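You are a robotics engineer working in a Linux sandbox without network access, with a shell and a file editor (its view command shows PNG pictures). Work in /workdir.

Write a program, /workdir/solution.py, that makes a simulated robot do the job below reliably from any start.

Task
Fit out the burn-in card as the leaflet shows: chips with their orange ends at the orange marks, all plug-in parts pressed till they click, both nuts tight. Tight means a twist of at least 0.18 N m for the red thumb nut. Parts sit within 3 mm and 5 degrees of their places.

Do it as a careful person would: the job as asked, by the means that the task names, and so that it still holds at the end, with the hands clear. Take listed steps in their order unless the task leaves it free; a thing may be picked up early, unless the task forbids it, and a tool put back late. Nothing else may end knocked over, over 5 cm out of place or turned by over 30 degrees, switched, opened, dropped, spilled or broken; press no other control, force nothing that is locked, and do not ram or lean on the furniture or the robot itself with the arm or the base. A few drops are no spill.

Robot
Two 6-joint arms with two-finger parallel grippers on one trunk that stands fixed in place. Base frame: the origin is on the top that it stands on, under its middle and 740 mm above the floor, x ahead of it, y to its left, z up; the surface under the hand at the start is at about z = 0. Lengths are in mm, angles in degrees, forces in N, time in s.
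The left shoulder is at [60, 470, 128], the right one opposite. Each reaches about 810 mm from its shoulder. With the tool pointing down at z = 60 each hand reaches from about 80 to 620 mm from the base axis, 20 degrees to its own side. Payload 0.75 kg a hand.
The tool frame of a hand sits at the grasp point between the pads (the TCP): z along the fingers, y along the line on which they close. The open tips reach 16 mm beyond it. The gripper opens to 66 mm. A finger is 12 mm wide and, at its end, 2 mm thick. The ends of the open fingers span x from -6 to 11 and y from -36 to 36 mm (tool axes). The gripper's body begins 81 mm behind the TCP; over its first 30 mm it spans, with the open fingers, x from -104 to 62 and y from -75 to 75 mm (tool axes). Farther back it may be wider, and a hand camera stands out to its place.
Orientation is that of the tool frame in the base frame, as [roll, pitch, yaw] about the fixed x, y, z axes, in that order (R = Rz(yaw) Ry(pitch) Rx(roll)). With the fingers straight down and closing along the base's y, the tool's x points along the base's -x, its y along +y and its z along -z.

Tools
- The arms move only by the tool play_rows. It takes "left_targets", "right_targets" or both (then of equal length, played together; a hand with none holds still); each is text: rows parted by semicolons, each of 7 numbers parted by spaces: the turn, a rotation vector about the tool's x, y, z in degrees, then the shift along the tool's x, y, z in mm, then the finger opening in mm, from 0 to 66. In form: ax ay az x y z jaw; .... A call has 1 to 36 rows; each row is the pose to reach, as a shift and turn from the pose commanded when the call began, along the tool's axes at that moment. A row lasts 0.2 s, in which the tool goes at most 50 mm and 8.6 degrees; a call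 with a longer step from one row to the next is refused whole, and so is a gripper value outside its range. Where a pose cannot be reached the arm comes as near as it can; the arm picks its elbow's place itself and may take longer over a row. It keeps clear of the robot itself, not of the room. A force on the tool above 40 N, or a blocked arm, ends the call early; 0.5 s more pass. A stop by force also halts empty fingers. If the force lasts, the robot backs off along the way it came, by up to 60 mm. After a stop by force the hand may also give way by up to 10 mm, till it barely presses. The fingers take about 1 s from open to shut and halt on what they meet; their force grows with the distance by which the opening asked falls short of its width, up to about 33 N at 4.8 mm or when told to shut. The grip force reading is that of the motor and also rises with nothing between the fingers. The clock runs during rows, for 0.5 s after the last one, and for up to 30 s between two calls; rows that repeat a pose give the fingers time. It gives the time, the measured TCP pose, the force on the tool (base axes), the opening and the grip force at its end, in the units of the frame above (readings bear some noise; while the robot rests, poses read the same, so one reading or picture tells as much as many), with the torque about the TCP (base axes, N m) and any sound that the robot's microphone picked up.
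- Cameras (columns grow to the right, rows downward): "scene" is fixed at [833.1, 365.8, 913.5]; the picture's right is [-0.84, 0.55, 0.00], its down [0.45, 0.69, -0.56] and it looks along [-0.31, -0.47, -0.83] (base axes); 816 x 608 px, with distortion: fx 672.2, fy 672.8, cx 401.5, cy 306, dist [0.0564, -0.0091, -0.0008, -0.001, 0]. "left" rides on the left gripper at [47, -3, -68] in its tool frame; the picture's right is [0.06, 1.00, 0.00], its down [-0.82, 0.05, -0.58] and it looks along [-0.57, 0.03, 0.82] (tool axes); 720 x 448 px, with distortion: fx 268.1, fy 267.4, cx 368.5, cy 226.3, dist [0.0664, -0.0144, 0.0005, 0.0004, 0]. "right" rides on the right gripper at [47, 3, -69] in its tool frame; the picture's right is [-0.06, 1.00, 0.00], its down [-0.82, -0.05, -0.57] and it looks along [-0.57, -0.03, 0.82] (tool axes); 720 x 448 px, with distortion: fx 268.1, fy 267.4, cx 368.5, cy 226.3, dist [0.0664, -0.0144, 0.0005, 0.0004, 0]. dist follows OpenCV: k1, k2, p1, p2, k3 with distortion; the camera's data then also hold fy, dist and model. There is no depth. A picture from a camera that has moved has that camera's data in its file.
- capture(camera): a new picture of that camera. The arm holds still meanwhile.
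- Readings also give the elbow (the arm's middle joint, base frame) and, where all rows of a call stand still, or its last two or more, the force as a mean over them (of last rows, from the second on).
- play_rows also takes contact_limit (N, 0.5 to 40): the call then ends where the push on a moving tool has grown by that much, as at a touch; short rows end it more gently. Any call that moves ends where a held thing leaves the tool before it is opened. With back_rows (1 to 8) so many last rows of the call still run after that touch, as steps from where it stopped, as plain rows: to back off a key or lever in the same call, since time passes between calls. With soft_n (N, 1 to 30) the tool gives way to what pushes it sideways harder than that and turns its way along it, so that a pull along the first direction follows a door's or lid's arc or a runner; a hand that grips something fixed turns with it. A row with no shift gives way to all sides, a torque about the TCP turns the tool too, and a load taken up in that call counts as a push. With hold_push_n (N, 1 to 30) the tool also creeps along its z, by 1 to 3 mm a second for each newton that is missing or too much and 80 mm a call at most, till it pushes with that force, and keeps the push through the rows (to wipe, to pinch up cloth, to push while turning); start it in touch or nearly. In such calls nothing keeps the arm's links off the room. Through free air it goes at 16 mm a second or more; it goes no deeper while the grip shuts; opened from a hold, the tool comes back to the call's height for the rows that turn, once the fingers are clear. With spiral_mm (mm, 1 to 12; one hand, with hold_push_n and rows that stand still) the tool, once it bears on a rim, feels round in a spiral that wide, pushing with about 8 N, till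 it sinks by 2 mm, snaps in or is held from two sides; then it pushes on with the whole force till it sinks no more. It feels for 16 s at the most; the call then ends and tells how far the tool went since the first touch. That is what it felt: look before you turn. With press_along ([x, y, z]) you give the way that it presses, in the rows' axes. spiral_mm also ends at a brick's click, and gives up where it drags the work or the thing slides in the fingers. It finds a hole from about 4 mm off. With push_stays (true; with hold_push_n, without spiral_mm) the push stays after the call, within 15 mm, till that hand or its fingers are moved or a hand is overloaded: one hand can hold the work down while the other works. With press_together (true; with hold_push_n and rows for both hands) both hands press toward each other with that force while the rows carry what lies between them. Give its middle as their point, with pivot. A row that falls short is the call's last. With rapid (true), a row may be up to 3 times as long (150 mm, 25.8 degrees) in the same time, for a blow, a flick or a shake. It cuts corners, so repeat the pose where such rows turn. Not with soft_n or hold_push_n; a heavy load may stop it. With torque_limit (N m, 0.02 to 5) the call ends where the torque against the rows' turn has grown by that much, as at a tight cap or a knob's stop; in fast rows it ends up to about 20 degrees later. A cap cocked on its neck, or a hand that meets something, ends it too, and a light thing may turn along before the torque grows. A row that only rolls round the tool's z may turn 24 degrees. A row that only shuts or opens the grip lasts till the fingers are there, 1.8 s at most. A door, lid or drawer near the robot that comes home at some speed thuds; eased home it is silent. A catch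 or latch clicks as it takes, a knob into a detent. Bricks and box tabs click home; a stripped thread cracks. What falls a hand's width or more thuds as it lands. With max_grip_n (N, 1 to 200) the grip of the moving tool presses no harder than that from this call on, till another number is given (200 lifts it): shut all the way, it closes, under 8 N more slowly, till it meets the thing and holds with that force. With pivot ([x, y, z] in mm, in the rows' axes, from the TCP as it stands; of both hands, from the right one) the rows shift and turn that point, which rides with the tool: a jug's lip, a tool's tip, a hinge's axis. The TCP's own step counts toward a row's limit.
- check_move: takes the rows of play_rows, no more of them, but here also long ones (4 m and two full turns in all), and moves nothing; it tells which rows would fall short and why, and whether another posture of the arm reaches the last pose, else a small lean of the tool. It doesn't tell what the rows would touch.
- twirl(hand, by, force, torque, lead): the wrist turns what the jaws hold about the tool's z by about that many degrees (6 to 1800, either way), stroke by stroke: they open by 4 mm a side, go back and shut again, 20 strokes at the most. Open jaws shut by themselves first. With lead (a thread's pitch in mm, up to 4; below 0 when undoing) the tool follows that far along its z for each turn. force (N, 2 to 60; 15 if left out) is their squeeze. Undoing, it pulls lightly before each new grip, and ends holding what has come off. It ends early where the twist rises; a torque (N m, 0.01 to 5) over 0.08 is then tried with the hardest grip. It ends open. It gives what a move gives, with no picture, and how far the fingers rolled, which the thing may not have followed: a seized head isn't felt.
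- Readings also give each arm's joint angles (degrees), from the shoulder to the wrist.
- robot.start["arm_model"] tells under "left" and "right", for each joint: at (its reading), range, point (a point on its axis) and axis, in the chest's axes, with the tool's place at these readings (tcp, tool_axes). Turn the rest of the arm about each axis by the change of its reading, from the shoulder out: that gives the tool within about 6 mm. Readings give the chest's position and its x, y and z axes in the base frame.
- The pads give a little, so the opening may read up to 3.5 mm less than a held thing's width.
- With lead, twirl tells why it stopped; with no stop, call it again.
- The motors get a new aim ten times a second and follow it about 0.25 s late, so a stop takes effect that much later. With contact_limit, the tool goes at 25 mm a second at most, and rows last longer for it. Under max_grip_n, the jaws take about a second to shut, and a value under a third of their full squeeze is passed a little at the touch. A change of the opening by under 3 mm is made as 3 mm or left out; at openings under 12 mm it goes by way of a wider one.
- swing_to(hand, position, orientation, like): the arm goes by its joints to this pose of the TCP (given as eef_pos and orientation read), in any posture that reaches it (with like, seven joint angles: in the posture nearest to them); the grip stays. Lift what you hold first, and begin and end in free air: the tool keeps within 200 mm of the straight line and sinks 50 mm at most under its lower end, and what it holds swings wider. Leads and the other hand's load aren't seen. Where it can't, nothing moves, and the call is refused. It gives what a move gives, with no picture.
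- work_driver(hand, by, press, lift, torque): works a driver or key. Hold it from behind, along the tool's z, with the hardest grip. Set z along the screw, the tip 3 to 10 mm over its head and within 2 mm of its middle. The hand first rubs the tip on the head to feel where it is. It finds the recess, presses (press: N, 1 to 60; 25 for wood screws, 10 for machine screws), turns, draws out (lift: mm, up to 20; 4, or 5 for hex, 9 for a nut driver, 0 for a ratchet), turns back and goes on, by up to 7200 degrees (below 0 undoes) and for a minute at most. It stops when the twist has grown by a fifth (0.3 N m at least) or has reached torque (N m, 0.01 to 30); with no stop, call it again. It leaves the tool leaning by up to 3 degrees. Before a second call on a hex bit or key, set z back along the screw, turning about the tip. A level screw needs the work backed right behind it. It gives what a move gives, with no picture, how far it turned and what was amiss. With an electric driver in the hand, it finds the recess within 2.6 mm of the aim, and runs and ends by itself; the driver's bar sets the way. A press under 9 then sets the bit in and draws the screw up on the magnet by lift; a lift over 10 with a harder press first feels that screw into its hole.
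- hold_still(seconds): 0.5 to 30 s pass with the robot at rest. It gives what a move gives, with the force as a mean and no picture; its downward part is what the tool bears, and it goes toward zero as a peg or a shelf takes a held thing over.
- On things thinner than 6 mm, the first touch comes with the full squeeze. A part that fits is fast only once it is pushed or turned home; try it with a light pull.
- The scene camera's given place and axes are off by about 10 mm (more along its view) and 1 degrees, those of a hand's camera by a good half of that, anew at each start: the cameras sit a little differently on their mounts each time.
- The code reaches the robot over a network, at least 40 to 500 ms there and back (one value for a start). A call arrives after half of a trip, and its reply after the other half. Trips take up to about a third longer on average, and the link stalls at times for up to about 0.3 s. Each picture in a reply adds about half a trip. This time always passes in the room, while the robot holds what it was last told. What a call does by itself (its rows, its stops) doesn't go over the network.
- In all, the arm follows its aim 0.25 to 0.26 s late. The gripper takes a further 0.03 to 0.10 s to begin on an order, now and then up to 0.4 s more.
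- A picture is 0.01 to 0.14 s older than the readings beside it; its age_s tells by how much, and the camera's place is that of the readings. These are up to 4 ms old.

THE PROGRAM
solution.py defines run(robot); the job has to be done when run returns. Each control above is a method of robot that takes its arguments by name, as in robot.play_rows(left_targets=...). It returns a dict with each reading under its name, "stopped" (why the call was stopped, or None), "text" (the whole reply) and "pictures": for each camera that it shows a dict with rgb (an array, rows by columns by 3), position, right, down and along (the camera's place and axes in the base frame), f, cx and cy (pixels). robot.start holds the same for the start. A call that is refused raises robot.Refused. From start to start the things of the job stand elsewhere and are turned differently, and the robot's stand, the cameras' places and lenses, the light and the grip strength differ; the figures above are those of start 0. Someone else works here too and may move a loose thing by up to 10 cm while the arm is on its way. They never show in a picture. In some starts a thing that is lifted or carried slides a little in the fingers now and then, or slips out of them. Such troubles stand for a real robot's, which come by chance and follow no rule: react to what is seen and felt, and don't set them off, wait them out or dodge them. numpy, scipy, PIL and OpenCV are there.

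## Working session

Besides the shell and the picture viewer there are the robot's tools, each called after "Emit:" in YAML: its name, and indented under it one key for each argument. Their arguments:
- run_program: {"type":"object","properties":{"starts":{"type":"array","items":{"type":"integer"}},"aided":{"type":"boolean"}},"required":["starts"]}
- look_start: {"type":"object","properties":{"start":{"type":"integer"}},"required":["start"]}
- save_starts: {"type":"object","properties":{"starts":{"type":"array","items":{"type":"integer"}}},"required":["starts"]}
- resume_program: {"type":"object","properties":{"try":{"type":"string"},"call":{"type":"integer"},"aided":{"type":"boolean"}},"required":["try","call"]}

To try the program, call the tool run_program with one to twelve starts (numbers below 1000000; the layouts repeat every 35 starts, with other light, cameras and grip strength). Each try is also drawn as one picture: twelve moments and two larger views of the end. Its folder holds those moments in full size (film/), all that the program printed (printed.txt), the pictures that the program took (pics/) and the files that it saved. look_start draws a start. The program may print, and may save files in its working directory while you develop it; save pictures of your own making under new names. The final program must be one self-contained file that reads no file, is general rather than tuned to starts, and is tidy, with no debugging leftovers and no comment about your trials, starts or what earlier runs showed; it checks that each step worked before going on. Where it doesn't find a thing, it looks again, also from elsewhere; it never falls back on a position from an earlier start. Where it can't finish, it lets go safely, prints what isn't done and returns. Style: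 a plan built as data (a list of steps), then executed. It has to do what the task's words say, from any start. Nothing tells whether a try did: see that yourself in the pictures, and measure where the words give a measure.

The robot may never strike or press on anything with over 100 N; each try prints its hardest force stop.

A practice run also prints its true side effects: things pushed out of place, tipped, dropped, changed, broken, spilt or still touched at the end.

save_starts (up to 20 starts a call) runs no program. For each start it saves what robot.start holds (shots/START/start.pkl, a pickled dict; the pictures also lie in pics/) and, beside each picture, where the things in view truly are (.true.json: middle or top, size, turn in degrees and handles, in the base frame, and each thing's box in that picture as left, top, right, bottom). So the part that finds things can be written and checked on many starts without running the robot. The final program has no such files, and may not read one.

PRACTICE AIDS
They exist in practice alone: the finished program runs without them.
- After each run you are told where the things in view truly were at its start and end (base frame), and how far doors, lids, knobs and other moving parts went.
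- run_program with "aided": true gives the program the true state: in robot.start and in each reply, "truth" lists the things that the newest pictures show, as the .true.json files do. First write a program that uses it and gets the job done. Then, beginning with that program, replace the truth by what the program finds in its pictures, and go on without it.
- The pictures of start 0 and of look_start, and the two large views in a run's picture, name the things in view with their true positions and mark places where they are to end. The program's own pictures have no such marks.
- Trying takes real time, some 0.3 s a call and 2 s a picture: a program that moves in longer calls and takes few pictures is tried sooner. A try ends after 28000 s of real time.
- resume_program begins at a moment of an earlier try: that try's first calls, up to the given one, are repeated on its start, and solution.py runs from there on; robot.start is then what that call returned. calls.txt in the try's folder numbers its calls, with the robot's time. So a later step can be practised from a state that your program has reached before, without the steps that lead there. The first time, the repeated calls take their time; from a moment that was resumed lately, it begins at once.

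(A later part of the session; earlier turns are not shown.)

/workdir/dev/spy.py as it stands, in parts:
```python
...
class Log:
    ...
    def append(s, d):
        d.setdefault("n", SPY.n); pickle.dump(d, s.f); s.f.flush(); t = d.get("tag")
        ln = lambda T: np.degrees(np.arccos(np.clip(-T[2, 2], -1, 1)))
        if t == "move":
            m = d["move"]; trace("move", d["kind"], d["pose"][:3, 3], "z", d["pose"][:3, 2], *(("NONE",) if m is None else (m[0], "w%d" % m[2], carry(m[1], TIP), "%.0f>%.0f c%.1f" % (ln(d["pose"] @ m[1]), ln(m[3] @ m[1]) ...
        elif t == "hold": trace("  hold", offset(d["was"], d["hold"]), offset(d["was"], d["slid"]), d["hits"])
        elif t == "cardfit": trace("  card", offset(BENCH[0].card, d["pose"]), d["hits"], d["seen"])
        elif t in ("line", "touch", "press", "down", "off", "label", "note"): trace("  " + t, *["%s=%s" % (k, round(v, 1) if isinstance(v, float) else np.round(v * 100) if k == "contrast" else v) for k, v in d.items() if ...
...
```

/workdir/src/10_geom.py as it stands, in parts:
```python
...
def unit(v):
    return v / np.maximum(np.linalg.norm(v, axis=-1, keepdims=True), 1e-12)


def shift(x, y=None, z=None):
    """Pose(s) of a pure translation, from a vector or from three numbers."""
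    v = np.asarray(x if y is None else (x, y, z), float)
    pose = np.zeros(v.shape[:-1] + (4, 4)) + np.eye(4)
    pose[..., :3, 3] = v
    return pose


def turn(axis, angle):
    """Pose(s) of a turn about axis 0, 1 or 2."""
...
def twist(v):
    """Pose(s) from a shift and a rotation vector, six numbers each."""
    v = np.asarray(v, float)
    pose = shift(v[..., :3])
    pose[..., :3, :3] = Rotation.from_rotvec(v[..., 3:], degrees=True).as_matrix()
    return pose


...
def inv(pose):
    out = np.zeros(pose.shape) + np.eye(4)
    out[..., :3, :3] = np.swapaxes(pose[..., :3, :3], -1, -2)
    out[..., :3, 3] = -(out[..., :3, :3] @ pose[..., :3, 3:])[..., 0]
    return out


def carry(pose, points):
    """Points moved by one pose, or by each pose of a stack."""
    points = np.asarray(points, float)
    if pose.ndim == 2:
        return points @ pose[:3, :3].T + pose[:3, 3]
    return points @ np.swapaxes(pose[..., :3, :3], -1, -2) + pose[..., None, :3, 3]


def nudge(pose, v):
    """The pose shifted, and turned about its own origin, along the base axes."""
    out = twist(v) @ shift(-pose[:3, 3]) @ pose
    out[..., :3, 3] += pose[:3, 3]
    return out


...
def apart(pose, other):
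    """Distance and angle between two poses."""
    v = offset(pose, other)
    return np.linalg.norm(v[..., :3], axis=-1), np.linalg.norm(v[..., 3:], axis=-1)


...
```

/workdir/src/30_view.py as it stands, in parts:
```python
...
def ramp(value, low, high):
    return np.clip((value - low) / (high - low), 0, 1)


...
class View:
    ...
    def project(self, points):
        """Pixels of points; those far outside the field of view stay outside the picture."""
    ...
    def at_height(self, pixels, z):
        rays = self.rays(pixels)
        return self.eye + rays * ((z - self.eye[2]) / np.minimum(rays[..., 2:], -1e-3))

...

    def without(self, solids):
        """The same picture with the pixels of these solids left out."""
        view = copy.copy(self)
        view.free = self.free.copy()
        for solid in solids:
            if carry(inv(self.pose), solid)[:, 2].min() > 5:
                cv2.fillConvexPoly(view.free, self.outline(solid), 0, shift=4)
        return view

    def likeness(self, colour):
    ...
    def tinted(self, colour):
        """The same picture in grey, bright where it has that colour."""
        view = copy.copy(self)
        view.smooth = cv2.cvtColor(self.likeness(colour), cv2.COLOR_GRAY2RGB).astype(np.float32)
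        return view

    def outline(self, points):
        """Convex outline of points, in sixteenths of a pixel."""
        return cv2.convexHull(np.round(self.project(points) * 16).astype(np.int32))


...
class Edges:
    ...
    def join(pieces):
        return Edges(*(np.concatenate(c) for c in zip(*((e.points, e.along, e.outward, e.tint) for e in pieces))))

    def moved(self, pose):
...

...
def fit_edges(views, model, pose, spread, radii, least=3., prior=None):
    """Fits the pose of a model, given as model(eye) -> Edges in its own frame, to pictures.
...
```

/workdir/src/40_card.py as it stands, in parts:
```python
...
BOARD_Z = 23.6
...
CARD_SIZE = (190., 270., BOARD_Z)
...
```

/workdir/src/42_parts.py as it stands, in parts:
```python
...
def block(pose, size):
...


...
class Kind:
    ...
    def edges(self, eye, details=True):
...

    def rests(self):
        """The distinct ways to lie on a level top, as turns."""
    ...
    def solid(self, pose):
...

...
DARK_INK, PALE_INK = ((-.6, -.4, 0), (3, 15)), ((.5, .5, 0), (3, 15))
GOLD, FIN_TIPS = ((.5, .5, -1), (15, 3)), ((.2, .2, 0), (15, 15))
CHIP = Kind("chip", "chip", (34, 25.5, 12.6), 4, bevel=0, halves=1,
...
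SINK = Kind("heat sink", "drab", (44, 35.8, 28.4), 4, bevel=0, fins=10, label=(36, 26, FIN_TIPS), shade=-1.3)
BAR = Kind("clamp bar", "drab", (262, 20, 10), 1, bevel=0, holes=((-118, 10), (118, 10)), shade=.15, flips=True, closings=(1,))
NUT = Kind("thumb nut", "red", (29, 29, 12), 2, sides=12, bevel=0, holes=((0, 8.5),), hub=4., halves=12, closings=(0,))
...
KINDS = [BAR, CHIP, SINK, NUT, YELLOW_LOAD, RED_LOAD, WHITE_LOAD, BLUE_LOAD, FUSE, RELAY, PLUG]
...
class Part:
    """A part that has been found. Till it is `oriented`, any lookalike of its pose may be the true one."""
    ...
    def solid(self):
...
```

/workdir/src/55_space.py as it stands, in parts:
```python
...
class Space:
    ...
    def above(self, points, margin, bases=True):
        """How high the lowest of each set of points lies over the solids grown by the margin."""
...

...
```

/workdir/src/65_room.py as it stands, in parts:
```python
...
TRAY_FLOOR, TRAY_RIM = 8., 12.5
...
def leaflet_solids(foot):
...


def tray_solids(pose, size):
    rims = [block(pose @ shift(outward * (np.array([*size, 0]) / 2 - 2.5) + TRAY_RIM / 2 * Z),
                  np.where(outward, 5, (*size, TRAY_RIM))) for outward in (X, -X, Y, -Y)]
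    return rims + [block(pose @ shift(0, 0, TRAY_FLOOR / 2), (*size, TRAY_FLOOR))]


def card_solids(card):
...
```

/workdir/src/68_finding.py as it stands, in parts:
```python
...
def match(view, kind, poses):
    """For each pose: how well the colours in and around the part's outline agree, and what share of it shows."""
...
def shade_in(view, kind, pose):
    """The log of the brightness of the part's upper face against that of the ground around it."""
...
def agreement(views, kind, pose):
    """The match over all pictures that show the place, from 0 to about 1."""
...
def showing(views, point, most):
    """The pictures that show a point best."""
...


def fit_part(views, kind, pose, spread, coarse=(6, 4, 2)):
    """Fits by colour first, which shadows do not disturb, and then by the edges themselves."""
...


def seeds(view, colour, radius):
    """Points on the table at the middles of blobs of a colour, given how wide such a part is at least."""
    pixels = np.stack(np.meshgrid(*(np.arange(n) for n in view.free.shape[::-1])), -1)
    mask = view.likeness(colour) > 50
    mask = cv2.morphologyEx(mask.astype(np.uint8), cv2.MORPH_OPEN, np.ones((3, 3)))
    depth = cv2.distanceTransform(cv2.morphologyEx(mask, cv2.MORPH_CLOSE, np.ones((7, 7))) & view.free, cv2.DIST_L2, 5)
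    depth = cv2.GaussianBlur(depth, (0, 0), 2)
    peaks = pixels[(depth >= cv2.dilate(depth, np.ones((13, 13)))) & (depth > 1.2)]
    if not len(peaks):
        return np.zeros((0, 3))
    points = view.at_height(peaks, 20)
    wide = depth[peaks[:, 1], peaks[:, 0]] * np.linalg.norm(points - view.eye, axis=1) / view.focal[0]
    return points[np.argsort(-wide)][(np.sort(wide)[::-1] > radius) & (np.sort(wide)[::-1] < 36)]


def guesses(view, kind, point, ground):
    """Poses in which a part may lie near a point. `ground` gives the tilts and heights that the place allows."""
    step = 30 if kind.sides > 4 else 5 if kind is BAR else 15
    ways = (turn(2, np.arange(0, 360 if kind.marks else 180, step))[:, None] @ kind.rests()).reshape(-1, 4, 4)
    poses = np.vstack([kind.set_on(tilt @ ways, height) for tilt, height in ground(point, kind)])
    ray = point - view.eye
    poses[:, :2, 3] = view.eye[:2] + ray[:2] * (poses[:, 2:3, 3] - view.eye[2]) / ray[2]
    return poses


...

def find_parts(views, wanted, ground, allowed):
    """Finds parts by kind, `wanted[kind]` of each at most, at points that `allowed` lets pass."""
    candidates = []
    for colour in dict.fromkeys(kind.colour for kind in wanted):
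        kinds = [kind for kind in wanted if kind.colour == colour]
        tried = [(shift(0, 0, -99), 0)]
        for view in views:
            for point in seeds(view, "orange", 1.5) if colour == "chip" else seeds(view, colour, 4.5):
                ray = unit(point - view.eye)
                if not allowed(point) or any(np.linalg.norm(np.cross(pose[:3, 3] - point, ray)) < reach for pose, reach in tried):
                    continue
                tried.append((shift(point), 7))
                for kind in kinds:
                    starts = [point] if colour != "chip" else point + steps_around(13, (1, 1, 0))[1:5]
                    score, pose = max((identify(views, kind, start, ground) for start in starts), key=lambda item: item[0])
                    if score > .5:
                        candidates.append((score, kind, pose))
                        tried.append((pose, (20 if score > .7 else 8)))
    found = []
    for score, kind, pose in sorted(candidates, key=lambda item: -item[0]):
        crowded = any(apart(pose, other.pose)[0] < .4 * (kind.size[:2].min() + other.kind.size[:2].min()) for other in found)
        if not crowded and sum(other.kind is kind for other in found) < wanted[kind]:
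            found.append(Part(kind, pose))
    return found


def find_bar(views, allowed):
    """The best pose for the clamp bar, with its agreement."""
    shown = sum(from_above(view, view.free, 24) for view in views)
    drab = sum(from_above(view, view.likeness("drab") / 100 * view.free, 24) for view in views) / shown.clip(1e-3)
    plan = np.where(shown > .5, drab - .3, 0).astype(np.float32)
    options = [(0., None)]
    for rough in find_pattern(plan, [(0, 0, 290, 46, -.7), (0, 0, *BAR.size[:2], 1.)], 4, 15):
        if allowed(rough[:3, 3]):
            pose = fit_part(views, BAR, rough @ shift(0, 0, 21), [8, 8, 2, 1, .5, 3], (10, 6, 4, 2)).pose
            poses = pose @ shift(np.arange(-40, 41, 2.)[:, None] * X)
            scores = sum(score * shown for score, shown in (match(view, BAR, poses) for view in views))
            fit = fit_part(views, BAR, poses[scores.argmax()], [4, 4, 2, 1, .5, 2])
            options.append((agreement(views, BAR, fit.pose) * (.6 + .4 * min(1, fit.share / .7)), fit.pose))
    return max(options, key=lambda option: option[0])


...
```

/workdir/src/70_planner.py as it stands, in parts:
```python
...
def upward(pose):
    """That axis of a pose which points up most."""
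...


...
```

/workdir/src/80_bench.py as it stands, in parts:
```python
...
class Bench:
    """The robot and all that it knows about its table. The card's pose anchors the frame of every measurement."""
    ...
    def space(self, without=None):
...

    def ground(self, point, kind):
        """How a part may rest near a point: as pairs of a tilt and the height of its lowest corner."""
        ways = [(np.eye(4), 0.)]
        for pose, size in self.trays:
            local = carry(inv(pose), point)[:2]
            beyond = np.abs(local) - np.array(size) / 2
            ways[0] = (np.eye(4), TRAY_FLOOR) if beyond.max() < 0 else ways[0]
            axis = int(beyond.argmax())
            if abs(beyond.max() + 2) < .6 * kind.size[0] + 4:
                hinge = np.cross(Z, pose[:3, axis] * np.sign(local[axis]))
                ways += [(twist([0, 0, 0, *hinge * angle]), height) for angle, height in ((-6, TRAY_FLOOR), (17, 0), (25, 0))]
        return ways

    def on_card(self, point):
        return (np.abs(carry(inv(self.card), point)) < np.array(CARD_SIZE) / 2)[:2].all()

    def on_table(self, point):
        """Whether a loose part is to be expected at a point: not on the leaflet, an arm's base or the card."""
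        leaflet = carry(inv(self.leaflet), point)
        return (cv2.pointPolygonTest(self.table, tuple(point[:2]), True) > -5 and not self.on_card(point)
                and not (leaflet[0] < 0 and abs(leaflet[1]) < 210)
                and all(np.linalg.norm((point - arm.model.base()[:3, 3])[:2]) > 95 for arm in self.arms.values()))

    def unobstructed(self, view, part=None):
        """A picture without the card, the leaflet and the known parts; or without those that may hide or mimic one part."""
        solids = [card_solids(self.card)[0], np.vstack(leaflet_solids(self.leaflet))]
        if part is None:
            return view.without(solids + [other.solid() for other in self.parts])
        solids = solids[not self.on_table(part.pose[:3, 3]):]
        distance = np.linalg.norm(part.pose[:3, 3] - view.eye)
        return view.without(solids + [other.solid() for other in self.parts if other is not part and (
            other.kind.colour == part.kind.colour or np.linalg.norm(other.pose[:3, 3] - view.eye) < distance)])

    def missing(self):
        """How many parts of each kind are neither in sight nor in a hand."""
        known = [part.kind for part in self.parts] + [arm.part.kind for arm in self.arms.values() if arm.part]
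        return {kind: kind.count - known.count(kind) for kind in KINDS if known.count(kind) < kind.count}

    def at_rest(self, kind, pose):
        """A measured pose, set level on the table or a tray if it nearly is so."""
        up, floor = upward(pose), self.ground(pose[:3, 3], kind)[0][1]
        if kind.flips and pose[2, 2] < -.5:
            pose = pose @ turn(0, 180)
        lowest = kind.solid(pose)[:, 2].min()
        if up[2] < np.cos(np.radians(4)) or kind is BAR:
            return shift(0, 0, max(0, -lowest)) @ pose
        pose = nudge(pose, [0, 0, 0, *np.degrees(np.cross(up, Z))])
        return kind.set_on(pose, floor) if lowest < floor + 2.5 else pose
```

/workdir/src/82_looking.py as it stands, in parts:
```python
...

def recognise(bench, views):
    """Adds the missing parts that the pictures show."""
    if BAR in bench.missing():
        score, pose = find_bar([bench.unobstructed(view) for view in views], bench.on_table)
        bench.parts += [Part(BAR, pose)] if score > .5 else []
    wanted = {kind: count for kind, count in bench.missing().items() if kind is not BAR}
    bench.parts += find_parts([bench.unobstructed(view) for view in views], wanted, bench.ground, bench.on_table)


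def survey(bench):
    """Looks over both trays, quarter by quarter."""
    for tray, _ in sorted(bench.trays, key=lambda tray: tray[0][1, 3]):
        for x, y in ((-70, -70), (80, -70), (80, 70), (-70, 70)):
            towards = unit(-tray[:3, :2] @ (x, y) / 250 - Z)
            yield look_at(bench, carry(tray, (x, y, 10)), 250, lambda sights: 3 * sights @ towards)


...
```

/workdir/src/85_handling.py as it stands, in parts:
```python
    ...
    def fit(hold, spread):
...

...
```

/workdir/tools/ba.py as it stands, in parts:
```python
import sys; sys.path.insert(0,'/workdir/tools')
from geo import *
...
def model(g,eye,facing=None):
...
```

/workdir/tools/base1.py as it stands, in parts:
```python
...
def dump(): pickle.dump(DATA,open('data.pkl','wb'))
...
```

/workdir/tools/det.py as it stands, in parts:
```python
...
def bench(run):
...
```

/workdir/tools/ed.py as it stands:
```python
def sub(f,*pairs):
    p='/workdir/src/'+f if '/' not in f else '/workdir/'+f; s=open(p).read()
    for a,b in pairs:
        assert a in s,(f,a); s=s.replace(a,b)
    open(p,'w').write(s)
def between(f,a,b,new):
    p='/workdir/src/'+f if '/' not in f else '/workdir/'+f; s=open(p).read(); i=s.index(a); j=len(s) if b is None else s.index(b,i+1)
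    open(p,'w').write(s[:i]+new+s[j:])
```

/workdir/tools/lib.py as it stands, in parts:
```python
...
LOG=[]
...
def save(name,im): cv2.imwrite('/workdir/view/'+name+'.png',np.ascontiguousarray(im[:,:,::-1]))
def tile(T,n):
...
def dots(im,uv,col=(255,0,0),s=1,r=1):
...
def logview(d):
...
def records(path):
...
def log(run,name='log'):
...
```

View /workdir/view/a.png

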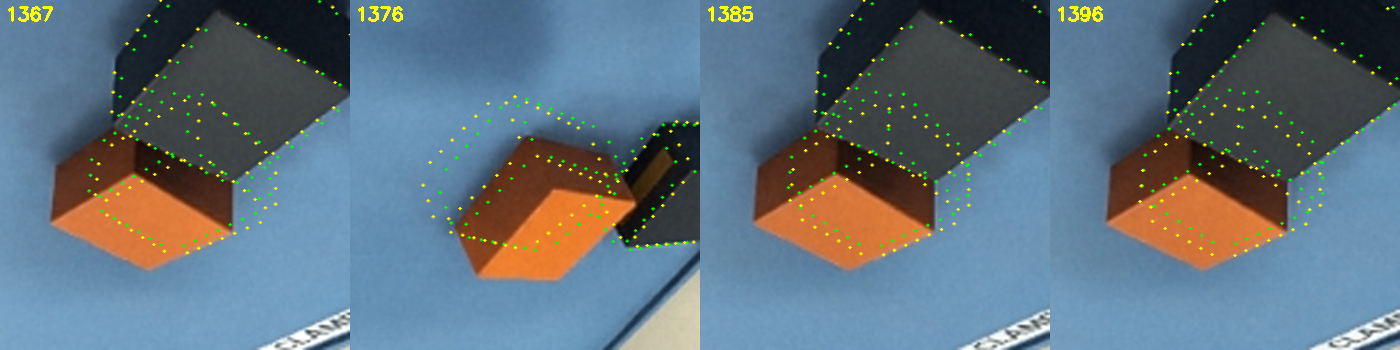

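```bash
cd /workdir/tools; cat > /tmp/e.py <<'EOF'
import sys; sys.path.insert(0,'/workdir/tools')
from ed import *
sub('10_geom.py',('''    """The pose shifted, and turned about its own origin, along the base axes."""
    out = twist(v) @ shift(-pose[:3, 3]) @ pose
    out[..., :3, 3] += pose[:3, 3]
''','''    """The pose(s) shifted, and turned about their own origin, along the base axes."""
    out = twist(v) @ pose
    out[..., :3, 3] = pose[..., :3, 3] + np.asarray(v)[..., :3]
'''))
sub('42_parts.py',('GOLD, FIN_TIPS = ((.5, .5, -1), (15, 3))','GOLD, FIN_TIPS = ((.2, .2, -.4), (15, 3))'))
sub('68_finding.py',('def find_parts(','''def merit(views, kind, fit):
    """How well a fit explains the pictures, by colours and by edges: from 0 to about 1."""
    return np.sqrt(max(agreement(views, kind, fit.pose), 0)) * fit.hits / (fit.seen + 4)


def locate(views, kind, point, space):
    """The best pose for a part that lies anyhow near a point, with its merit.

    Guesses in all ways of lying are dropped onto what is there, and the best ones are bred on by random nudges.
    """
    views, chance, rims = showing(views, point, 3), np.random.default_rng(0), kind.rims.points[::2]
    if not views:
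        return 0., None

    def rate(poses):
        scores = np.mean([np.where(shown > .5, score, .3) for score, shown in (match(view, kind, poses) for view in views)], 0)
        gaps = space.above(carry(poses, rims), 0) - kind.hub
        return scores - .3 * ramp(gaps, 3, 12) - .3 * ramp(-gaps, 3, 16)

    flat = (turn(2, np.arange(0, 360, 15))[:, None] @ kind.rests()).reshape(-1, 4, 4)
    tumbled = twist(np.hstack([np.zeros((1500, 3)), Rotation.random(1500, 0).as_rotvec(degrees=True)]))
    ray, starts = (point - views[0].eye) / (point - views[0].eye)[2], []
    for ways, count, freedom in ((np.repeat(flat, 12, 0), 2, (1, 1, .3, .1, .1, 2.5)), (tumbled, 4, (1, 1, 1, 2.5, 2.5, 2.5))):
        aside, heights = chance.normal(size=(len(ways), 3)) * (.2 * kind.size[0], .2 * kind.size[0], 0), np.full(len(ways), point[2])
        for _ in range(3):
            poses = shift(point + aside + ray * (heights - point[2])[:, None]) @ ways
            heights = heights - space.above(carry(poses, rims), 0) + kind.hub
        scores = rate(poses)
        for kept, spread in ((12, 4), (6, 3), (4, 2), (3, 1.3), (3, .8)):
            parents = poses[np.argsort(-scores)[:kept * count]]
            nudges = chance.normal(size=(20, len(parents), 6)) * freedom * spread * (np.arange(20) > 0)[:, None, None]
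            poses = nudge(parents, nudges.reshape(-1, 6).reshape(20, -1, 6))
            scores = rate(poses.reshape(-1, 4, 4)).reshape(20, -1)
            poses, scores = poses[scores.argmax(0), range(len(parents))], scores.max(0)
        best = []
        for pose in poses[np.argsort(-scores)][np.sort(scores)[::-1] > .35]:
            if len(best) < count and all(apart(pose @ kind.equals, other)[1].min() > 12 for other in best):
                best.append(pose)
        starts += best
    fits = [fit_part(views, kind, pose, [4, 4, 3, 6, 6, 8], (4, 2)) for pose in starts]
    return max(((merit(views, kind, fit) + .05 * (upward(fit.pose)[2] > .99), fit.pose) for fit in fits),
               key=lambda item: item[0], default=(0., None))


def find_parts('''))
sub('10_geom.py',('''    pose[..., :3, :3] = Rotation.from_rotvec(v[..., 3:], degrees=True).as_matrix()
''','''    pose[..., :3, :3] = Rotation.from_rotvec(v[..., 3:].reshape(-1, 3), degrees=True).as_matrix().reshape(v.shape[:-1] + (3, 3))
'''))
sub('68_finding.py',('nudges.reshape(-1, 6).reshape(20, -1, 6)','nudges'))
EOF
python /tmp/e.py
cat >> lib.py <<'EOF'
KN={k.name:k for k in KINDS}
def bench_at(room,d,card=None):
    b=Bench.__new__(Bench); b.card,b.leaflet,b.trays,b.table=(room['card'] if card is None else card),room['leaflet'],room['trays'],room['table']; b.fixtures=[]; b.lost=[]
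    class A:
        part=None
        def __init__(s,y): s.model=s; s.y=y
        def base(s): return shift(60,s.y,128)
    b.arms={'left':A(470),'right':A(-470)}; b.parts=[Part(KN[n],p.copy(),False,s) for n,p,s in d['parts']]; return b
def draw(v,kind,poses,h=60,s=2.,centre=None,text=None):
    c=v.project(poses[0][:3,3] if centre is None else centre); o=np.clip(c.astype(int)-h,0,np.array(v.rgb.shape[1::-1])-2*h)
    im=cv2.resize(v.rgb[o[1]:o[1]+2*h,o[0]:o[0]+2*h],None,fx=s,fy=s,interpolation=cv2.INTER_CUBIC)
    for P,col in zip(poses,((255,255,0),(255,0,255),(0,255,0))):
        if P is not None: dots(im,v.project(kind.edges(carry(inv(P),v.eye)).moved(P).points)-o,col,s)
    if text: cv2.putText(im,text,(3,14),0,.45,(255,255,0),1)
    return im
EOF
cat > loc.py <<'EOF'
from lib import *
# offline test of locate on logged inspections: first two views of each
res=[]
for run in sys.argv[1].split(','):
    room=None; seq=[]; cases=[]; cur=None
    for d in records(f'/workdir/runs/{run}/log.pkl'):
        t=d.get('tag')
        if t=='room': room=d
        if t=='view':
            if d['who2']=='inspect' or d['who']=='pick': seq.append(d)
            else: seq=[]
            if d['who']=='pick' and cur is not None and len(seq)>=2 and cur['kind']!='clamp bar': cases.append((cur,seq[-3:][:2] if len(seq)>2 else seq))
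            if d['who']=='pick': seq=[]; cur=None
        if t=='move': cur=d
    for m,ds in cases:
        kind=KN[m['kind']]; b=bench_at(room,ds[0]); part=min((p for p in b.parts if p.kind is kind),key=lambda p:apart(p.pose,m['pose'])[0])
        part.pose=m['pose']
        views=[b.unobstructed(logview(d),part) for d in ds]
        ref=fit_part(views,kind,m['pose'],[3,3,2,3,3,4]); t0=time.time()
        s,p=locate(views,kind,m['pose'][:3,3]+np.random.default_rng(m['n']).normal(size=3)*3,b.space(part))
        e=(99,99) if p is None else (apart(p,ref.pose)[0],apart(p@(kind.equals if kind.marks or kind is NUT else kind.lookalikes),ref.pose)[1].min())
        mr=merit(views,kind,ref); res.append((mr,s,e,time.time()-t0))
        if e[0]>2 or e[1]>5 or mr<.7: print(run[-6:],m['n'],kind.name,'ref %.2f (%d/%d) up %.2f loc %.2f err %.1f %.0f'%(mr,ref.hits,ref.seen,upward(ref.pose)[2],s,*e), '' if p is None else 'up %.2f'%upward(p)[2])
print(len(res),'time',np.mean([r[3] for r in res]),'merit pct',np.percentile([r[1] for r in res],[0,5,25,50,75]))
EOF
python loc.py 021_start0,021_start1,021_start2 > /tmp/a.txt 2>&1 & python loc.py 021_start3,021_start5,021_start7 > /tmp/b.txt 2>&1; wait; cat /tmp/a.txt /tmp/b.txt
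```

```text
/workdir/src/68_finding.py:23: RuntimeWarning: invalid value encountered in divide
  return score - .12 * kind.squat * (np.abs(poses[:, 2, 2]) < .7), shown.sum(1) / rim.sum(1)
start0 218 heat sink ref 0.65 (86/126) up 1.00 loc 0.70 err 0.0 0 up 1.00
start0 499 thumb nut ref 0.59 (55/90) up 1.00 loc 0.66 err 0.2 1 up 1.00
start0 555 thumb nut ref 0.92 (81/84) up 1.00 loc 0.98 err 0.1 14 up 1.00
start0 946 red load module ref 0.61 (65/102) up 1.00 loc 0.67 err 0.0 0 up 1.00
start0 1109 blue load module ref 0.61 (60/93) up 1.00 loc 0.68 err 0.0 0 up 1.00
start0 1313 relay ref 0.27 (33/93) up 1.00 loc 0.85 err 10.5 87 up 1.00
start0 1349 relay ref 0.59 (69/108) up 1.00 loc 0.65 err 0.1 0 up 1.00
start2 314 heat sink ref 0.37 (51/114) up 0.91 loc 0.31 err 16.3 23 up 1.00
start2 435 heat sink ref 0.00 (3/47) up 1.00 loc 0.00 err 99.0 99 
start2 562 heat sink ref 0.69 (98/124) up 1.00 loc 0.75 err 0.3 1 up 1.00
start2 1508 yellow load module ref 0.65 (60/88) up 1.00 loc 0.72 err 1.4 8 up 1.00
42 time 0.31799951621464323 merit pct [0.   0.65 0.8  0.9  0.96]
start5 316 heat sink ref 0.69 (112/154) up 0.94 loc 0.73 err 0.1 0 up 0.95
start5 1175 white load module ref 0.67 (60/85) up 1.00 loc 0.88 err 0.7 3 up 1.00
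start5 1288 blue load module ref 0.68 (82/114) up 1.00 loc 0.72 err 0.2 0 up 1.00
start5 1407 fuse holder ref 0.32 (32/86) up 1.00 loc 0.56 err 0.8 3 up 1.00
start5 1514 relay ref 0.69 (102/124) up 1.00 loc 0.76 err 0.0 0 up 1.00
start7 577 thumb nut ref 0.55 (51/88) up 1.00 loc 0.66 err 0.1 1 up 1.00
start7 1011 yellow load module ref 0.63 (62/95) up 1.00 loc 0.77 err 1.5 5 up 1.00
start7 1181 white load module ref 0.62 (65/83) up 1.00 loc 0.55 err 2.6 12 up 0.98
start7 1231 blue load module ref 0.67 (68/95) up 1.00 loc 0.74 err 0.0 0 up 1.00
start7 1391 fuse holder ref 0.68 (83/96) up 1.00 loc 0.75 err 0.0 0 up 1.00
start7 1479 relay ref 0.68 (82/108) up 1.00 loc 0.69 err 0.1 1 up 1.00
56 time 0.3226944293294634 merit pct [0.55 0.68 0.78 0.89 0.95]
```

```bash
cd /workdir/tools; cat > /tmp/e.py <<'EOF'
import sys; sys.path.insert(0,'/workdir/tools')
from ed import *
between('68_finding.py','def merit(','def locate(','''def merit(views, kind, pose):
    """How well a pose explains the pictures by colours and edges, from 0 to about 1. Each picture may be a little off."""
    fits = [fit_edges([view], kind.edges, pose, (1.2, 1.2, 1.2, .3, .3, .3), (3, 2), least=4.) for view in views]
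    colours = np.mean([agreement([view], kind, fit.pose) or .5 for view, fit in zip(views, fits)])
    return np.sqrt(max(colours, 0)) * sum(fit.hits for fit in fits) / (sum(fit.seen for fit in fits) + 4)


''')
sub('68_finding.py',('''    fits = [fit_part(views, kind, pose, [4, 4, 3, 6, 6, 8], (4, 2)) for pose in starts]
    return max(((merit(views, kind, fit) + .05 * (upward(fit.pose)[2] > .99), fit.pose) for fit in fits),
               key=lambda item: item[0], default=(0., None))''','''    fitted = [fit_part(views, kind, pose, [4, 4, 3, 6, 6, 8], (4, 2)).pose for pose in starts]
    return max(((merit(views, kind, pose) + .05 * (upward(pose)[2] > .99), pose) for pose in fitted),
               key=lambda item: item[0], default=(0., None))'''),('shown.sum(1) / rim.sum(1)','shown.sum(1) / rim.sum(1).clip(1)'))
sub('tools/loc.py',('merit(views,kind,ref)','merit(views,kind,ref.pose)'),("'' if p is None else 'up %.2f'%upward(p)[2])","'' if p is None else 'up %.2f'%upward(p)[2]); T.extend(draw(v,kind,[p,ref.pose],50,1.7,ref.pose[:3,3],'%s %d'%(run[-1],m['n'])) for v in views)"),('res=[]','res=[];T=[]'),("print(len(res)","save(sys.argv[2],tile(T,8)); print(len(res)"))
EOF
python /tmp/e.py; python loc.py 021_start0,021_start1,021_start2,021_start3,021_start5,021_start7 a
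```

```text
start0 499 thumb nut ref 0.93 (55/90) up 1.00 loc 0.99 err 0.1 180 up 1.00
start0 555 thumb nut ref 0.93 (81/84) up 1.00 loc 0.98 err 0.1 14 up 1.00
start0 1313 relay ref 0.30 (33/93) up 1.00 loc 0.86 err 10.5 87 up 1.00
start2 314 heat sink ref 0.42 (51/114) up 0.91 loc 0.31 err 12.9 103 up 0.72
start2 435 heat sink ref 0.04 (3/47) up 1.00 loc 0.00 err 99.0 99 
start2 1508 yellow load module ref 0.68 (60/88) up 1.00 loc 0.73 err 1.4 8 up 1.00
start5 1407 fuse holder ref 0.60 (32/86) up 1.00 loc 0.73 err 0.8 3 up 1.00
start7 1181 white load module ref 0.73 (65/83) up 1.00 loc 0.64 err 2.7 13 up 0.98
98 time 0.3371326850385082 merit pct [0.   0.76 0.9  0.96 0.99]
```

View /workdir/view/a.png

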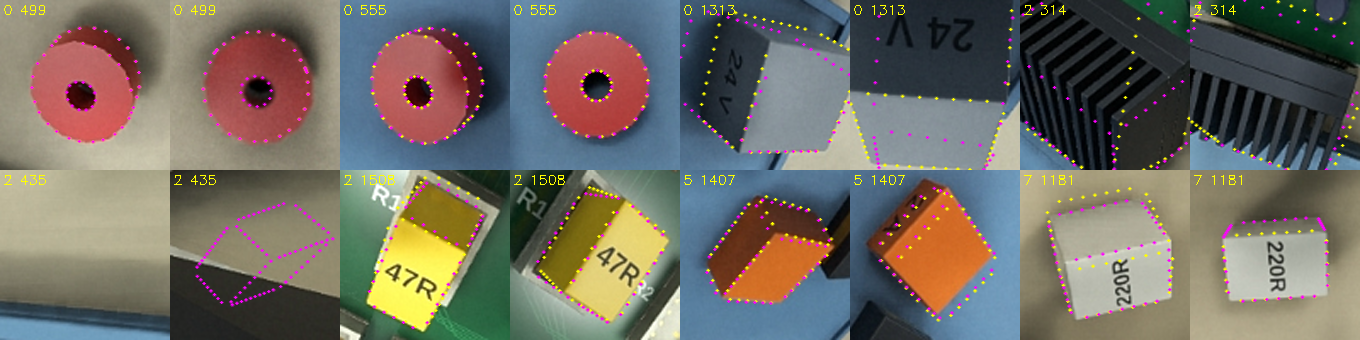

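```bash
cd /workdir/tools; awk '$1>=270 && $1<=345' ../runs/021_start2/trace.txt | cut -c1-150 | grep -v "card \|hold" | head -20; cat > t.py <<'EOF'
from lib import *
run='021_start2'; A=log(run); room=[d for d in A if d.get('tag')=='room'][0]
ds=[d for d in A if d.get('tag')=='view' and 300<=d['n']<=314]
print([(d['n'],d['who2']) for d in ds])
b=bench_at(room,ds[-1]); part=b.parts[-1]; print(part.kind.name,part.pose[:3,3])
views=[logview(d) for d in ds[-3:]]
s,p=locate(views,SINK,part.pose[:3,3],b.space(part)); print(s,p)
T=[draw(v,SINK,[p],110,1.6,part.pose[:3,3]) for v in views]
for v in views:
    w=v.tinted('drab'); w.rgb=(w.smooth*2.5).astype(np.uint8); T.append(draw(w,SINK,[p],110,1.6,part.pose[:3,3]))
save('a',tile(T,3))
EOF
python t.py
```

```text
271 513s   line hop=(0, 0) error=[ 0.1  0.5  3.6  0.4 -0.5  0.1]
274 519s   touch below=3.6 error=[-1.1 -0.8 -3.6 -0.3  0.1 -0. ]
275 519s   touch below=3.6 corner=3.4 error=[-1.1 -0.8 -3.6 -0.3  0.1 -0. ] clicked=False
278 525s   note what=laid left=-0.5 error=[-0.7 -0.6 -0.7 -0.2  0.4  0. ]
282 530s   off error=[-0.4 -0.3 -0.6 -0.4 -0.2  0.1]
282 530s == heat sink at the top of U2
284 533s   label kind=heat sink sharpness=[1.8 0. ] contrast=[28.  0.]
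284 533s move heat sink [ 484.1 -295.1   22.2] z [-0. -0.  1.] right w44 [-0.  0.  0.] 0>0 c0.1 final
296 554s   note what=pick error=[ 0.1 -0.7  0.2 -0.1 -0.6  0.2] depth=14.2
299 560s TEXT play_rows ['stopped in row 7 (right hand): the held thing left the tool; the commanded pose is now the measured one']
299 560s STOP play_rows stopped in row 7 (right hand): the held thing left the tool; the commanded pose is now the measured one
299 560s MISHAP the right arm was stopped: stopped in row 7 (right hand): the held thing left the tool; the commanded pose is now the measured one
299 560s == recover
310 580s == heat sink at the top of U2
312 583s   label kind=heat sink sharpness=[0. 0.] contrast=[0. 0.]
314 586s   label kind=heat sink sharpness=[2.1 0. ] contrast=[14.  0.]
314 586s move heat sink [ 444.2 -155.5   20.6] z [-0.   0.4  0.9] right w44 [-0.  0.  2.] 7>30 c0.9 final
333 619s   note what=pick error=[ 0.5  0.3  0.7  0.1 -0.3  0.2] depth=19.3
[(306, 'search'), (310, 'search'), (312, 'inspect'), (314, 'inspect')]
heat sink [ 446.01 -154.84   22.89]
0.33793179941578255 [[  -1.     -0.     -0.    443.52]
 [   0.     -1.      0.04 -158.76]
 [  -0.      0.04    1.     36.21]
 [   0.      0.      0.      1.  ]]
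```

View /workdir/view/a.png

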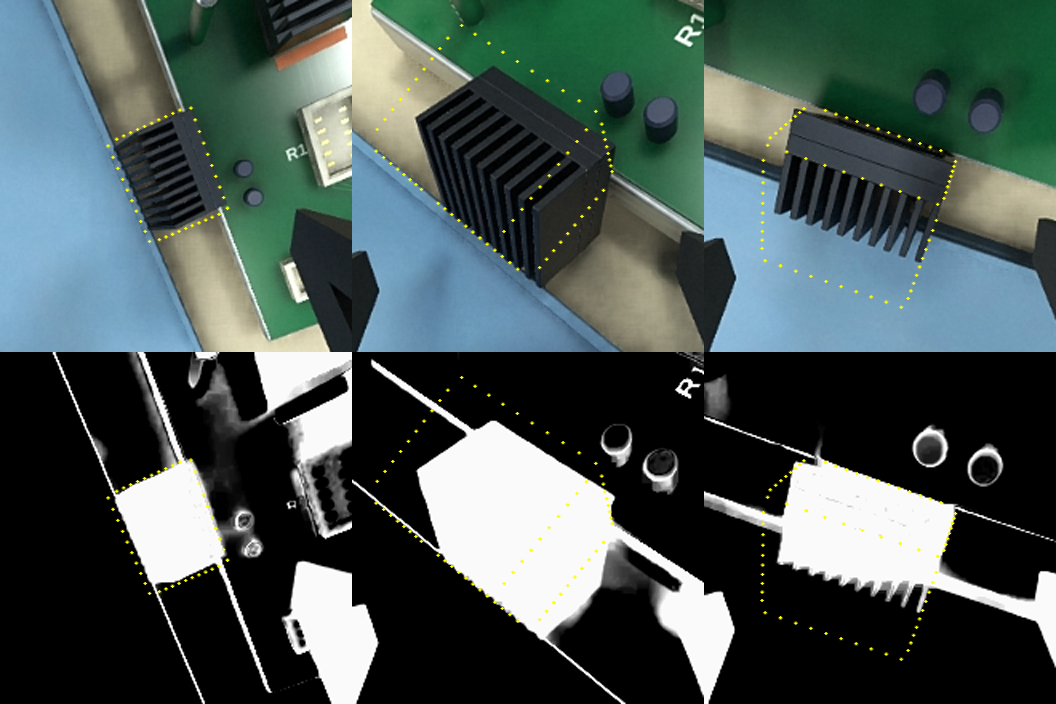

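```bash
cd /workdir/tools; cat > /tmp/e.py <<'EOF'
import sys; sys.path.insert(0,'/workdir/tools')
from ed import *
between('68_finding.py','def locate(','def find_parts(','''def locate(views, kind, point, space):
    """The best pose for a part that lies anyhow near a point, with its merit.

    Guesses in all ways of lying are dropped onto what is there, and the best ones are bred on by random nudges.
    """
    views, chance = showing(views, point, 3), np.random.default_rng(0)
    if not views:
        return 0., None

    def gaps(poses, slimmed):
        middles = poses[:, None, :3, 3]
        return space.above(middles + (carry(poses, kind.rims.points[::2]) - middles) * (slimmed, slimmed, 1), 0) - kind.hub

    def rate(poses):
        scores = np.mean([np.where(shown > .5, score, .3) for score, shown in (match(view, kind, poses) for view in views)], 0)
        return scores - .3 * ramp(gaps(poses, 1.1), 3, 12) - .3 * ramp(-gaps(poses, .5), 5, 18)

    flat = (turn(2, np.arange(0, 360, 15))[:, None] @ kind.rests()).reshape(-1, 4, 4)
    tumbled = twist(np.hstack([np.zeros((3000, 3)), Rotation.random(3000, 0).as_rotvec(degrees=True)]))
    ray, starts = (point - views[0].eye) / (point - views[0].eye)[2], []
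    for ways, count, freedom in ((np.repeat(flat, 16, 0), 2, (1, 1, .4, .1, .1, 2.5)), (tumbled, 4, (1, 1, 1, 2.5, 2.5, 2.5))):
        aside = chance.normal(size=(len(ways), 3)) * (.2, .2, 0) * kind.size[0]
        heights = np.zeros(len(ways))
        for _ in range(3):
            poses = shift(point + aside + ray * heights[:, None]) @ ways
            heights = heights - gaps(poses, .5)
        scores = rate(poses)
        for kept, spread in ((16, 4), (8, 3), (5, 2), (4, 1.3), (3, .8)):
            parents = poses[np.argsort(-scores)[:kept * count]]
            poses = nudge(parents, chance.normal(size=(20, len(parents), 6)) * freedom * spread)
            poses[0] = parents
            scores = rate(poses.reshape(-1, 4, 4)).reshape(20, -1)
            poses, scores = poses[scores.argmax(0), range(len(parents))], scores.max(0)
        best = []
        for pose in poses[np.argsort(-scores)][np.sort(scores)[::-1] > .35]:
            if len(best) < count and all(apart(pose @ kind.equals, other)[1].min() > 12 for other in best):
                best.append(pose)
        starts += best
    fitted = [fit_part(views, kind, pose, [4, 4, 3, 6, 6, 8], (4, 2)).pose for pose in starts]
    return max(((merit(views, kind, pose) + .05 * (upward(pose)[2] > .99), pose) for pose in fitted),
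               key=lambda item: item[0], default=(0., None))


''')
EOF
python /tmp/e.py; python t.py
```

```text
[(306, 'search'), (310, 'search'), (312, 'inspect'), (314, 'inspect')]
heat sink [ 446.01 -154.84   22.89]
0.7511305219915817 [[  -1.      0.     -0.    443.35]
 [   0.     -0.39   -0.92 -157.89]
 [  -0.     -0.92    0.39   21.7 ]
 [   0.      0.      0.      1.  ]]
```

View /workdir/view/a.png

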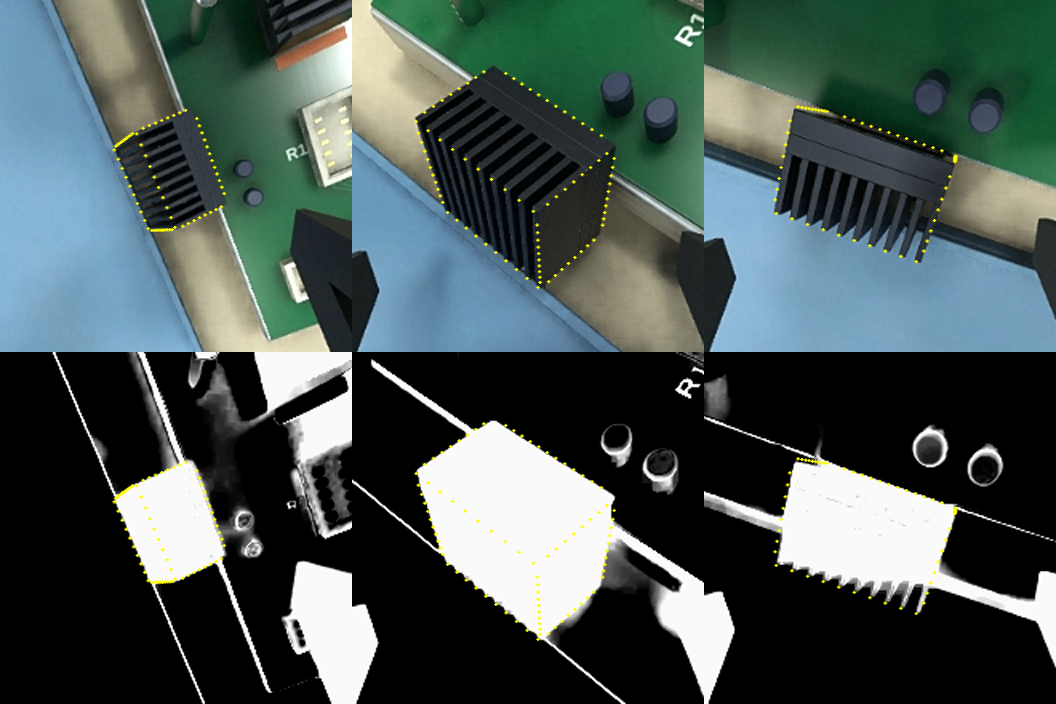

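```bash
cd /workdir/tools; cat > /tmp/e.py <<'EOF'
import sys; sys.path.insert(0,'/workdir/tools')
from ed import *
between('68_finding.py','def guesses(','def merit(','')
between('68_finding.py','def find_parts(','def find_bar(','')
between('80_bench.py','    def ground(self','    def on_card(','''    def floor(self, point):
        """The height of the card, the tray or the table under a point."""
        in_tray = any((np.abs(carry(inv(pose), point))[:2] < np.array(size) / 2).all() for pose, size in self.trays)
        return BOARD_Z if self.on_card(point) else TRAY_FLOOR * in_tray

''')
between('80_bench.py','    def on_table(self','    def missing(','''    def on_table(self, point):
        """Whether a loose part may be at a point: not off the table, nor on the leaflet or an arm's base."""
        leaflet = carry(inv(self.leaflet), point)
        return (cv2.pointPolygonTest(self.table, tuple(point[:2]), True) > -5 and not (leaflet[0] < 0 and abs(leaflet[1]) < 210)
                and all(np.linalg.norm((point - arm.model.base()[:3, 3])[:2]) > 95 for arm in self.arms.values()))

    def unexplained(self, view):
        """A picture without all that is known to be there, except the table, the trays and the card's board."""
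        walls = tray_solids(self.card, CARD_SIZE[:2], BOARD_Z)[:4]
        known = card_solids(self.card)[1:] + walls + self.fixtures + [part.solid() for part in self.parts]
        return view.without(known + [np.vstack(leaflet_solids(self.leaflet))], 2)

    def unobstructed(self, view, part):
        """A picture without the things that may hide a part, or blend with it."""
        middle, foot = part.pose[:3, 3], part.solid()[:, 2].min()
        solids = [np.vstack(leaflet_solids(self.leaflet))]
        if not self.on_card(middle) and self.on_card(view.at_height(view.project(middle * (1, 1, 0)), BOARD_Z)):
            solids.append(card_solids(self.card)[0])
        for other in self.parts:
            nearer = np.linalg.norm(other.pose[:3, 3] - view.eye) < np.linalg.norm(middle - view.eye)
            if other is not part and other.pose[2, 3] > foot and (nearer or other.kind.colour == part.kind.colour):
                solids.append(other.solid())
        return view.without(solids)

''')
sub('80_bench.py',('self.ground(pose[:3, 3], kind)[0][1]','self.floor(pose[:3, 3])'))
sub('65_room.py',('''def tray_solids(pose, size):
    rims = [block(pose @ shift(outward * (np.array([*size, 0]) / 2 - 2.5) + TRAY_RIM / 2 * Z),
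                  np.where(outward, 5, (*size, TRAY_RIM))) for outward in (X, -X, Y, -Y)]''','''def tray_solids(pose, size, height=TRAY_RIM):
    rims = [block(pose @ shift(outward * (np.array([*size, 0]) / 2 - 2.5) + height / 2 * Z),
                  np.where(outward, 5, (*size, height))) for outward in (X, -X, Y, -Y)]'''))
sub('30_view.py',('''    def without(self, solids):
        """The same picture with the pixels of these solids left out."""''','''    def without(self, solids, margin=0):
        """The same picture with the pixels of these solids left out, and so many more around them."""'''),
('''                cv2.fillConvexPoly(view.free, self.outline(solid), 0, shift=4)
''','''                cv2.fillConvexPoly(view.free, self.outline(solid), 0, shift=4)
                cv2.polylines(view.free, [self.outline(solid)], True, 0, 2 * margin + 1, shift=4)
'''))
sub('68_finding.py',('''def seeds(view, colour, radius):
    """Points on the table at the middles of blobs of a colour, given how wide such a part is at least."""
''','''def seeds(view, colour, floor):
    """Points at the middles of those blobs of a colour that may be parts, widest first. `floor` tells the height at a point."""
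    colour, radius = ("orange", 1.5) if colour == "chip" else (colour, 4.)
'''),('''    points = view.at_height(peaks, 20)
''','''    points = view.at_height(peaks, np.array([[floor(point) + 12] for point in view.at_height(peaks, 30)]))
'''))
between('82_looking.py','def recognise(','def survey(','''def candidates(bench, views, colour):
    """Missing parts of a colour that the pictures may show, each with its merit."""
    space, tried = bench.space(), []
    for view in views:
        for point in seeds(bench.unexplained(view), colour, bench.floor):
            ray = unit(point - view.eye)
            if not bench.on_table(point) or any(np.linalg.norm(np.cross(old - point, ray)) < reach for old, reach in tried):
                continue
            tried.append((point, 7))
            for kind in (kind for kind in bench.missing() if kind.colour == colour and kind is not BAR):
                clear = [bench.unobstructed(one, Part(kind, shift(point))) for one in showing(views, point, 3)]
                score, pose = locate(clear, kind, point, space)
                LOG.append(dict(tag="cand", kind=kind.name, point=point, score=score, pose=pose))
                if score > .5:
                    tried.append((pose[:3, 3], 20 if score > .75 else 8))
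                    yield score, Part(kind, pose)


def recognise(bench, views):
    """Adds the missing parts that the pictures show."""
    if BAR in bench.missing():
        score, pose = find_bar([bench.unexplained(view) for view in views], bench.on_table)
        bench.parts += [Part(BAR, pose)] if score > .5 else []
    colours = dict.fromkeys(kind.colour for kind in bench.missing() if kind is not BAR)
    found = [candidate for colour in colours for candidate in candidates(bench, views, colour)]
    for score, part in sorted(found, key=lambda candidate: -candidate[0]):
        room = min((apart(part.pose, other.pose)[0] / (part.kind.size.min() + other.kind.size.min()) for other in bench.parts), default=1)
        if room > .45 and part.kind in bench.missing():
            part.score = score
            bench.parts.append(part)


''')
EOF
python /tmp/e.py; cat > sv.py <<'EOF'
from lib import *
for run in sys.argv[1].split(','):
    ds=[];room=None;old=None
    for d in records(f'/workdir/runs/{run}/log.pkl'):
        t=d.get('tag')
        if t=='room': room=d
        if t=='view':
            if d['who2']=='survey': ds.append(d)
            elif ds and d['who2']=='inspect': old=d['parts']; break
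    b=bench_at(room,ds[0]); views=[logview(d) for d in ds]; t0=time.time(); LOG.clear()
    recognise(b,views)
    print(run,'time %.0f'%(time.time()-t0),'locates',len(LOG),'missing',{k.name:c for k,c in b.missing().items()})
    s=[]
    for p in b.parts:
        o=[P for n,P,_ in old if n==p.kind.name]; e=min([apart(P,p.pose)[0] for P in o] or [999]); sc=getattr(p,'score',9)
        if e>3 or sc<.75 or upward(p.pose)[2]<.99: s.append('%s %s m%.2f e%.0f up%.2f'%(p.kind.name[:6],p.pose[:3,3].round().astype(int),sc,e,upward(p.pose)[2]))
    print('   ','; '.join(s))
    rej=[(d['score'],d['kind'],d['pose'][:3,3]) for d in LOG if d['score']>.5 and not any(p.kind.name==d['kind'] and apart(p.pose,d['pose'])[0]<12 for p in b.parts)]
    print('    rejected:','; '.join('%s %.2f on %s'%(k[:6],s,min(b.parts,key=lambda p:np.linalg.norm(p.pose[:3,3]-x)).kind.name[:6] if min(np.linalg.norm(p.pose[:3,3]-x) for p in b.parts)<20 else x.round()) for s,k,x in sorted(rej,key=lambda r:-r[0])[:5]))
EOF
python sv.py 021_start0,021_start1,021_start2 > /tmp/a.txt 2>&1 & python sv.py 021_start3,021_start5,021_start7 > /tmp/b.txt 2>&1; wait; cat /tmp/a.txt /tmp/b.txt
```

```text
021_start0 time 84 locates 138 missing {}
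    relay [610  32  37] m0.77 e15 up0.83; heat s [ 601 -563   22] m0.71 e2 up1.00; white  [ 278 -477    8] m0.69 e1 up1.00
    rejected: shorti 0.67 on heat s; relay 0.62 on [ 210. -685.   19.]; shorti 0.56 on chip; shorti 0.55 on heat s; relay 0.55 on heat s
Traceback (most recent call last):
  File "/workdir/tools/sv.py", line 10, in <module>
    b=bench_at(room,ds[0]); views=[logview(d) for d in ds]; t0=time.time(); LOG.clear()
                    ~~^^^
IndexError: list index out of range
021_start3 time 89 locates 145 missing {}
    clamp  [380 142  20] m9.00 e9 up1.00; chip [ 523 -566   14] m0.75 e1 up1.00; relay [423 223  18] m0.73 e3 up1.00; white  [ 248 -451   10] m0.62 e0 up1.00
    rejected: heat s 0.60 on [393. -57.  55.]; shorti 0.60 on heat s; shorti 0.57 on heat s; shorti 0.56 on chip; shorti 0.56 on [ 629. -495.   16.]
021_start5 time 88 locates 136 missing {}
    heat s [ 669 -593   14] m0.84 e11 up0.94; shorti [670 318   5] m0.74 e2 up0.99; heat s [ 437 -513   20] m0.73 e1 up0.99; relay [419 273  17] m0.71 e1 up0.99
    rejected: white  0.65 on relay; relay 0.65 on relay; shorti 0.65 on chip; shorti 0.60 on chip; shorti 0.60 on heat s
021_start7 time 123 locates 177 missing {'clamp bar': 1}
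    thumb  [497 166  14] m0.83 e4 up1.00; shorti [514 305  11] m0.79 e5 up1.00; shorti [600 204  13] m0.63 e3 up0.98
    rejected: white  0.72 on [356.  73.  24.]; white  0.68 on [355.  73.  22.]; shorti 0.62 on chip; relay 0.60 on heat s; shorti 0.59 on chip
```

```bash
cd /workdir/tools; cat > sv2.py <<'EOF'
from lib import *
out=[]
for run in sys.argv[1].split(','):
    ds=[];room=None;old=None; moves=[]
    for d in records(f'/workdir/runs/{run}/log.pkl'):
        t=d.get('tag')
        if t=='room': room=d
        if t=='view':
            if d['who2']=='survey': ds.append(d)
            elif ds and d['who2']=='inspect' and old is None: old=d['parts']; break
    if not ds or not old: continue
    b=bench_at(room,ds[0]); views=[logview(d) for d in ds]; LOG.clear()
    list(c for colour in dict.fromkeys(k.colour for k in KINDS) for c in candidates(b,views,colour))
    for d in LOG:
        if d['score']<.45: continue
        kind=KN[d['kind']]; P=d['pose']; vs=[b.unobstructed(v,Part(kind,shift(d['point']))) for v in showing(views,d['point'],3)]
        fits=[fit_edges([v], kind.edges, P, (1.2, 1.2, 1.2, .3, .3, .3), (3, 2), least=4.) for v in vs]
        ms=[[x[0] for x in match(v,kind,f.pose[None])] for v,f in zip(vs,fits)]
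        sh=[0 if kind.shade is None else shade_in(v,kind,f.pose)-kind.shade for v,f in zip(vs,fits)]
        e=min([apart(Q,P)[0] for n,Q,_ in old if n==kind.name] or [999])
        out.append(dict(run=run,kind=kind.name,pose=P,ms=np.array(ms),sh=np.array(sh),hits=np.array([(f.hits,f.seen) for f in fits]),e=e,score=d['score'],res=np.array([v.focal[0]/np.linalg.norm(v.eye-P[:3,3]) for v in vs])))
pickle.dump(out,open(sys.argv[2],'wb'))
EOF
python sv2.py 021_start0,021_start2,013_start6,012_start4,009_start9 /tmp/a.pkl & python sv2.py 021_start3,021_start5,021_start7,013_start1,012_start19 /tmp/b.pkl; wait; cat > t.py <<'EOF'
from lib import *
O=pickle.load(open('/tmp/a.pkl','rb'))+pickle.load(open('/tmp/b.pkl','rb'))
for k in KINDS:
    for good in (1,0):
        R=[]
        for o in O:
            if o['kind']==k.name and (o['e']<7)==good:
                w=(o['ms'][:,1]>.55)*1.+1e-6
                R.append((np.average(o['ms'][:,0],weights=w),o['hits'][:,0].sum()/(o['hits'][:,1].sum()+4),np.median(o['sh']),upward(o['pose'])[2],len(w),o['e']))
        if not R: continue
        R=np.array(R); m=R[:,0]*R[:,1]; i=np.argsort(m if good else -m)[:4]
        print(k.name[:8],'T' if good else 'F',len(R),' | '.join('c%.2f e%.2f s%.1f u%.2f n%d d%.0f'%tuple(r) for r in R[i]), ('shade %.2f..%.2f'%(R[:,2].min(),R[:,2].max())) if good and k.shade else '')
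EOF
python t.py
```

```text
Still running in the background as job /tmp/bash_jobs.1000/66d446aa0b30 (pid 10528).
```

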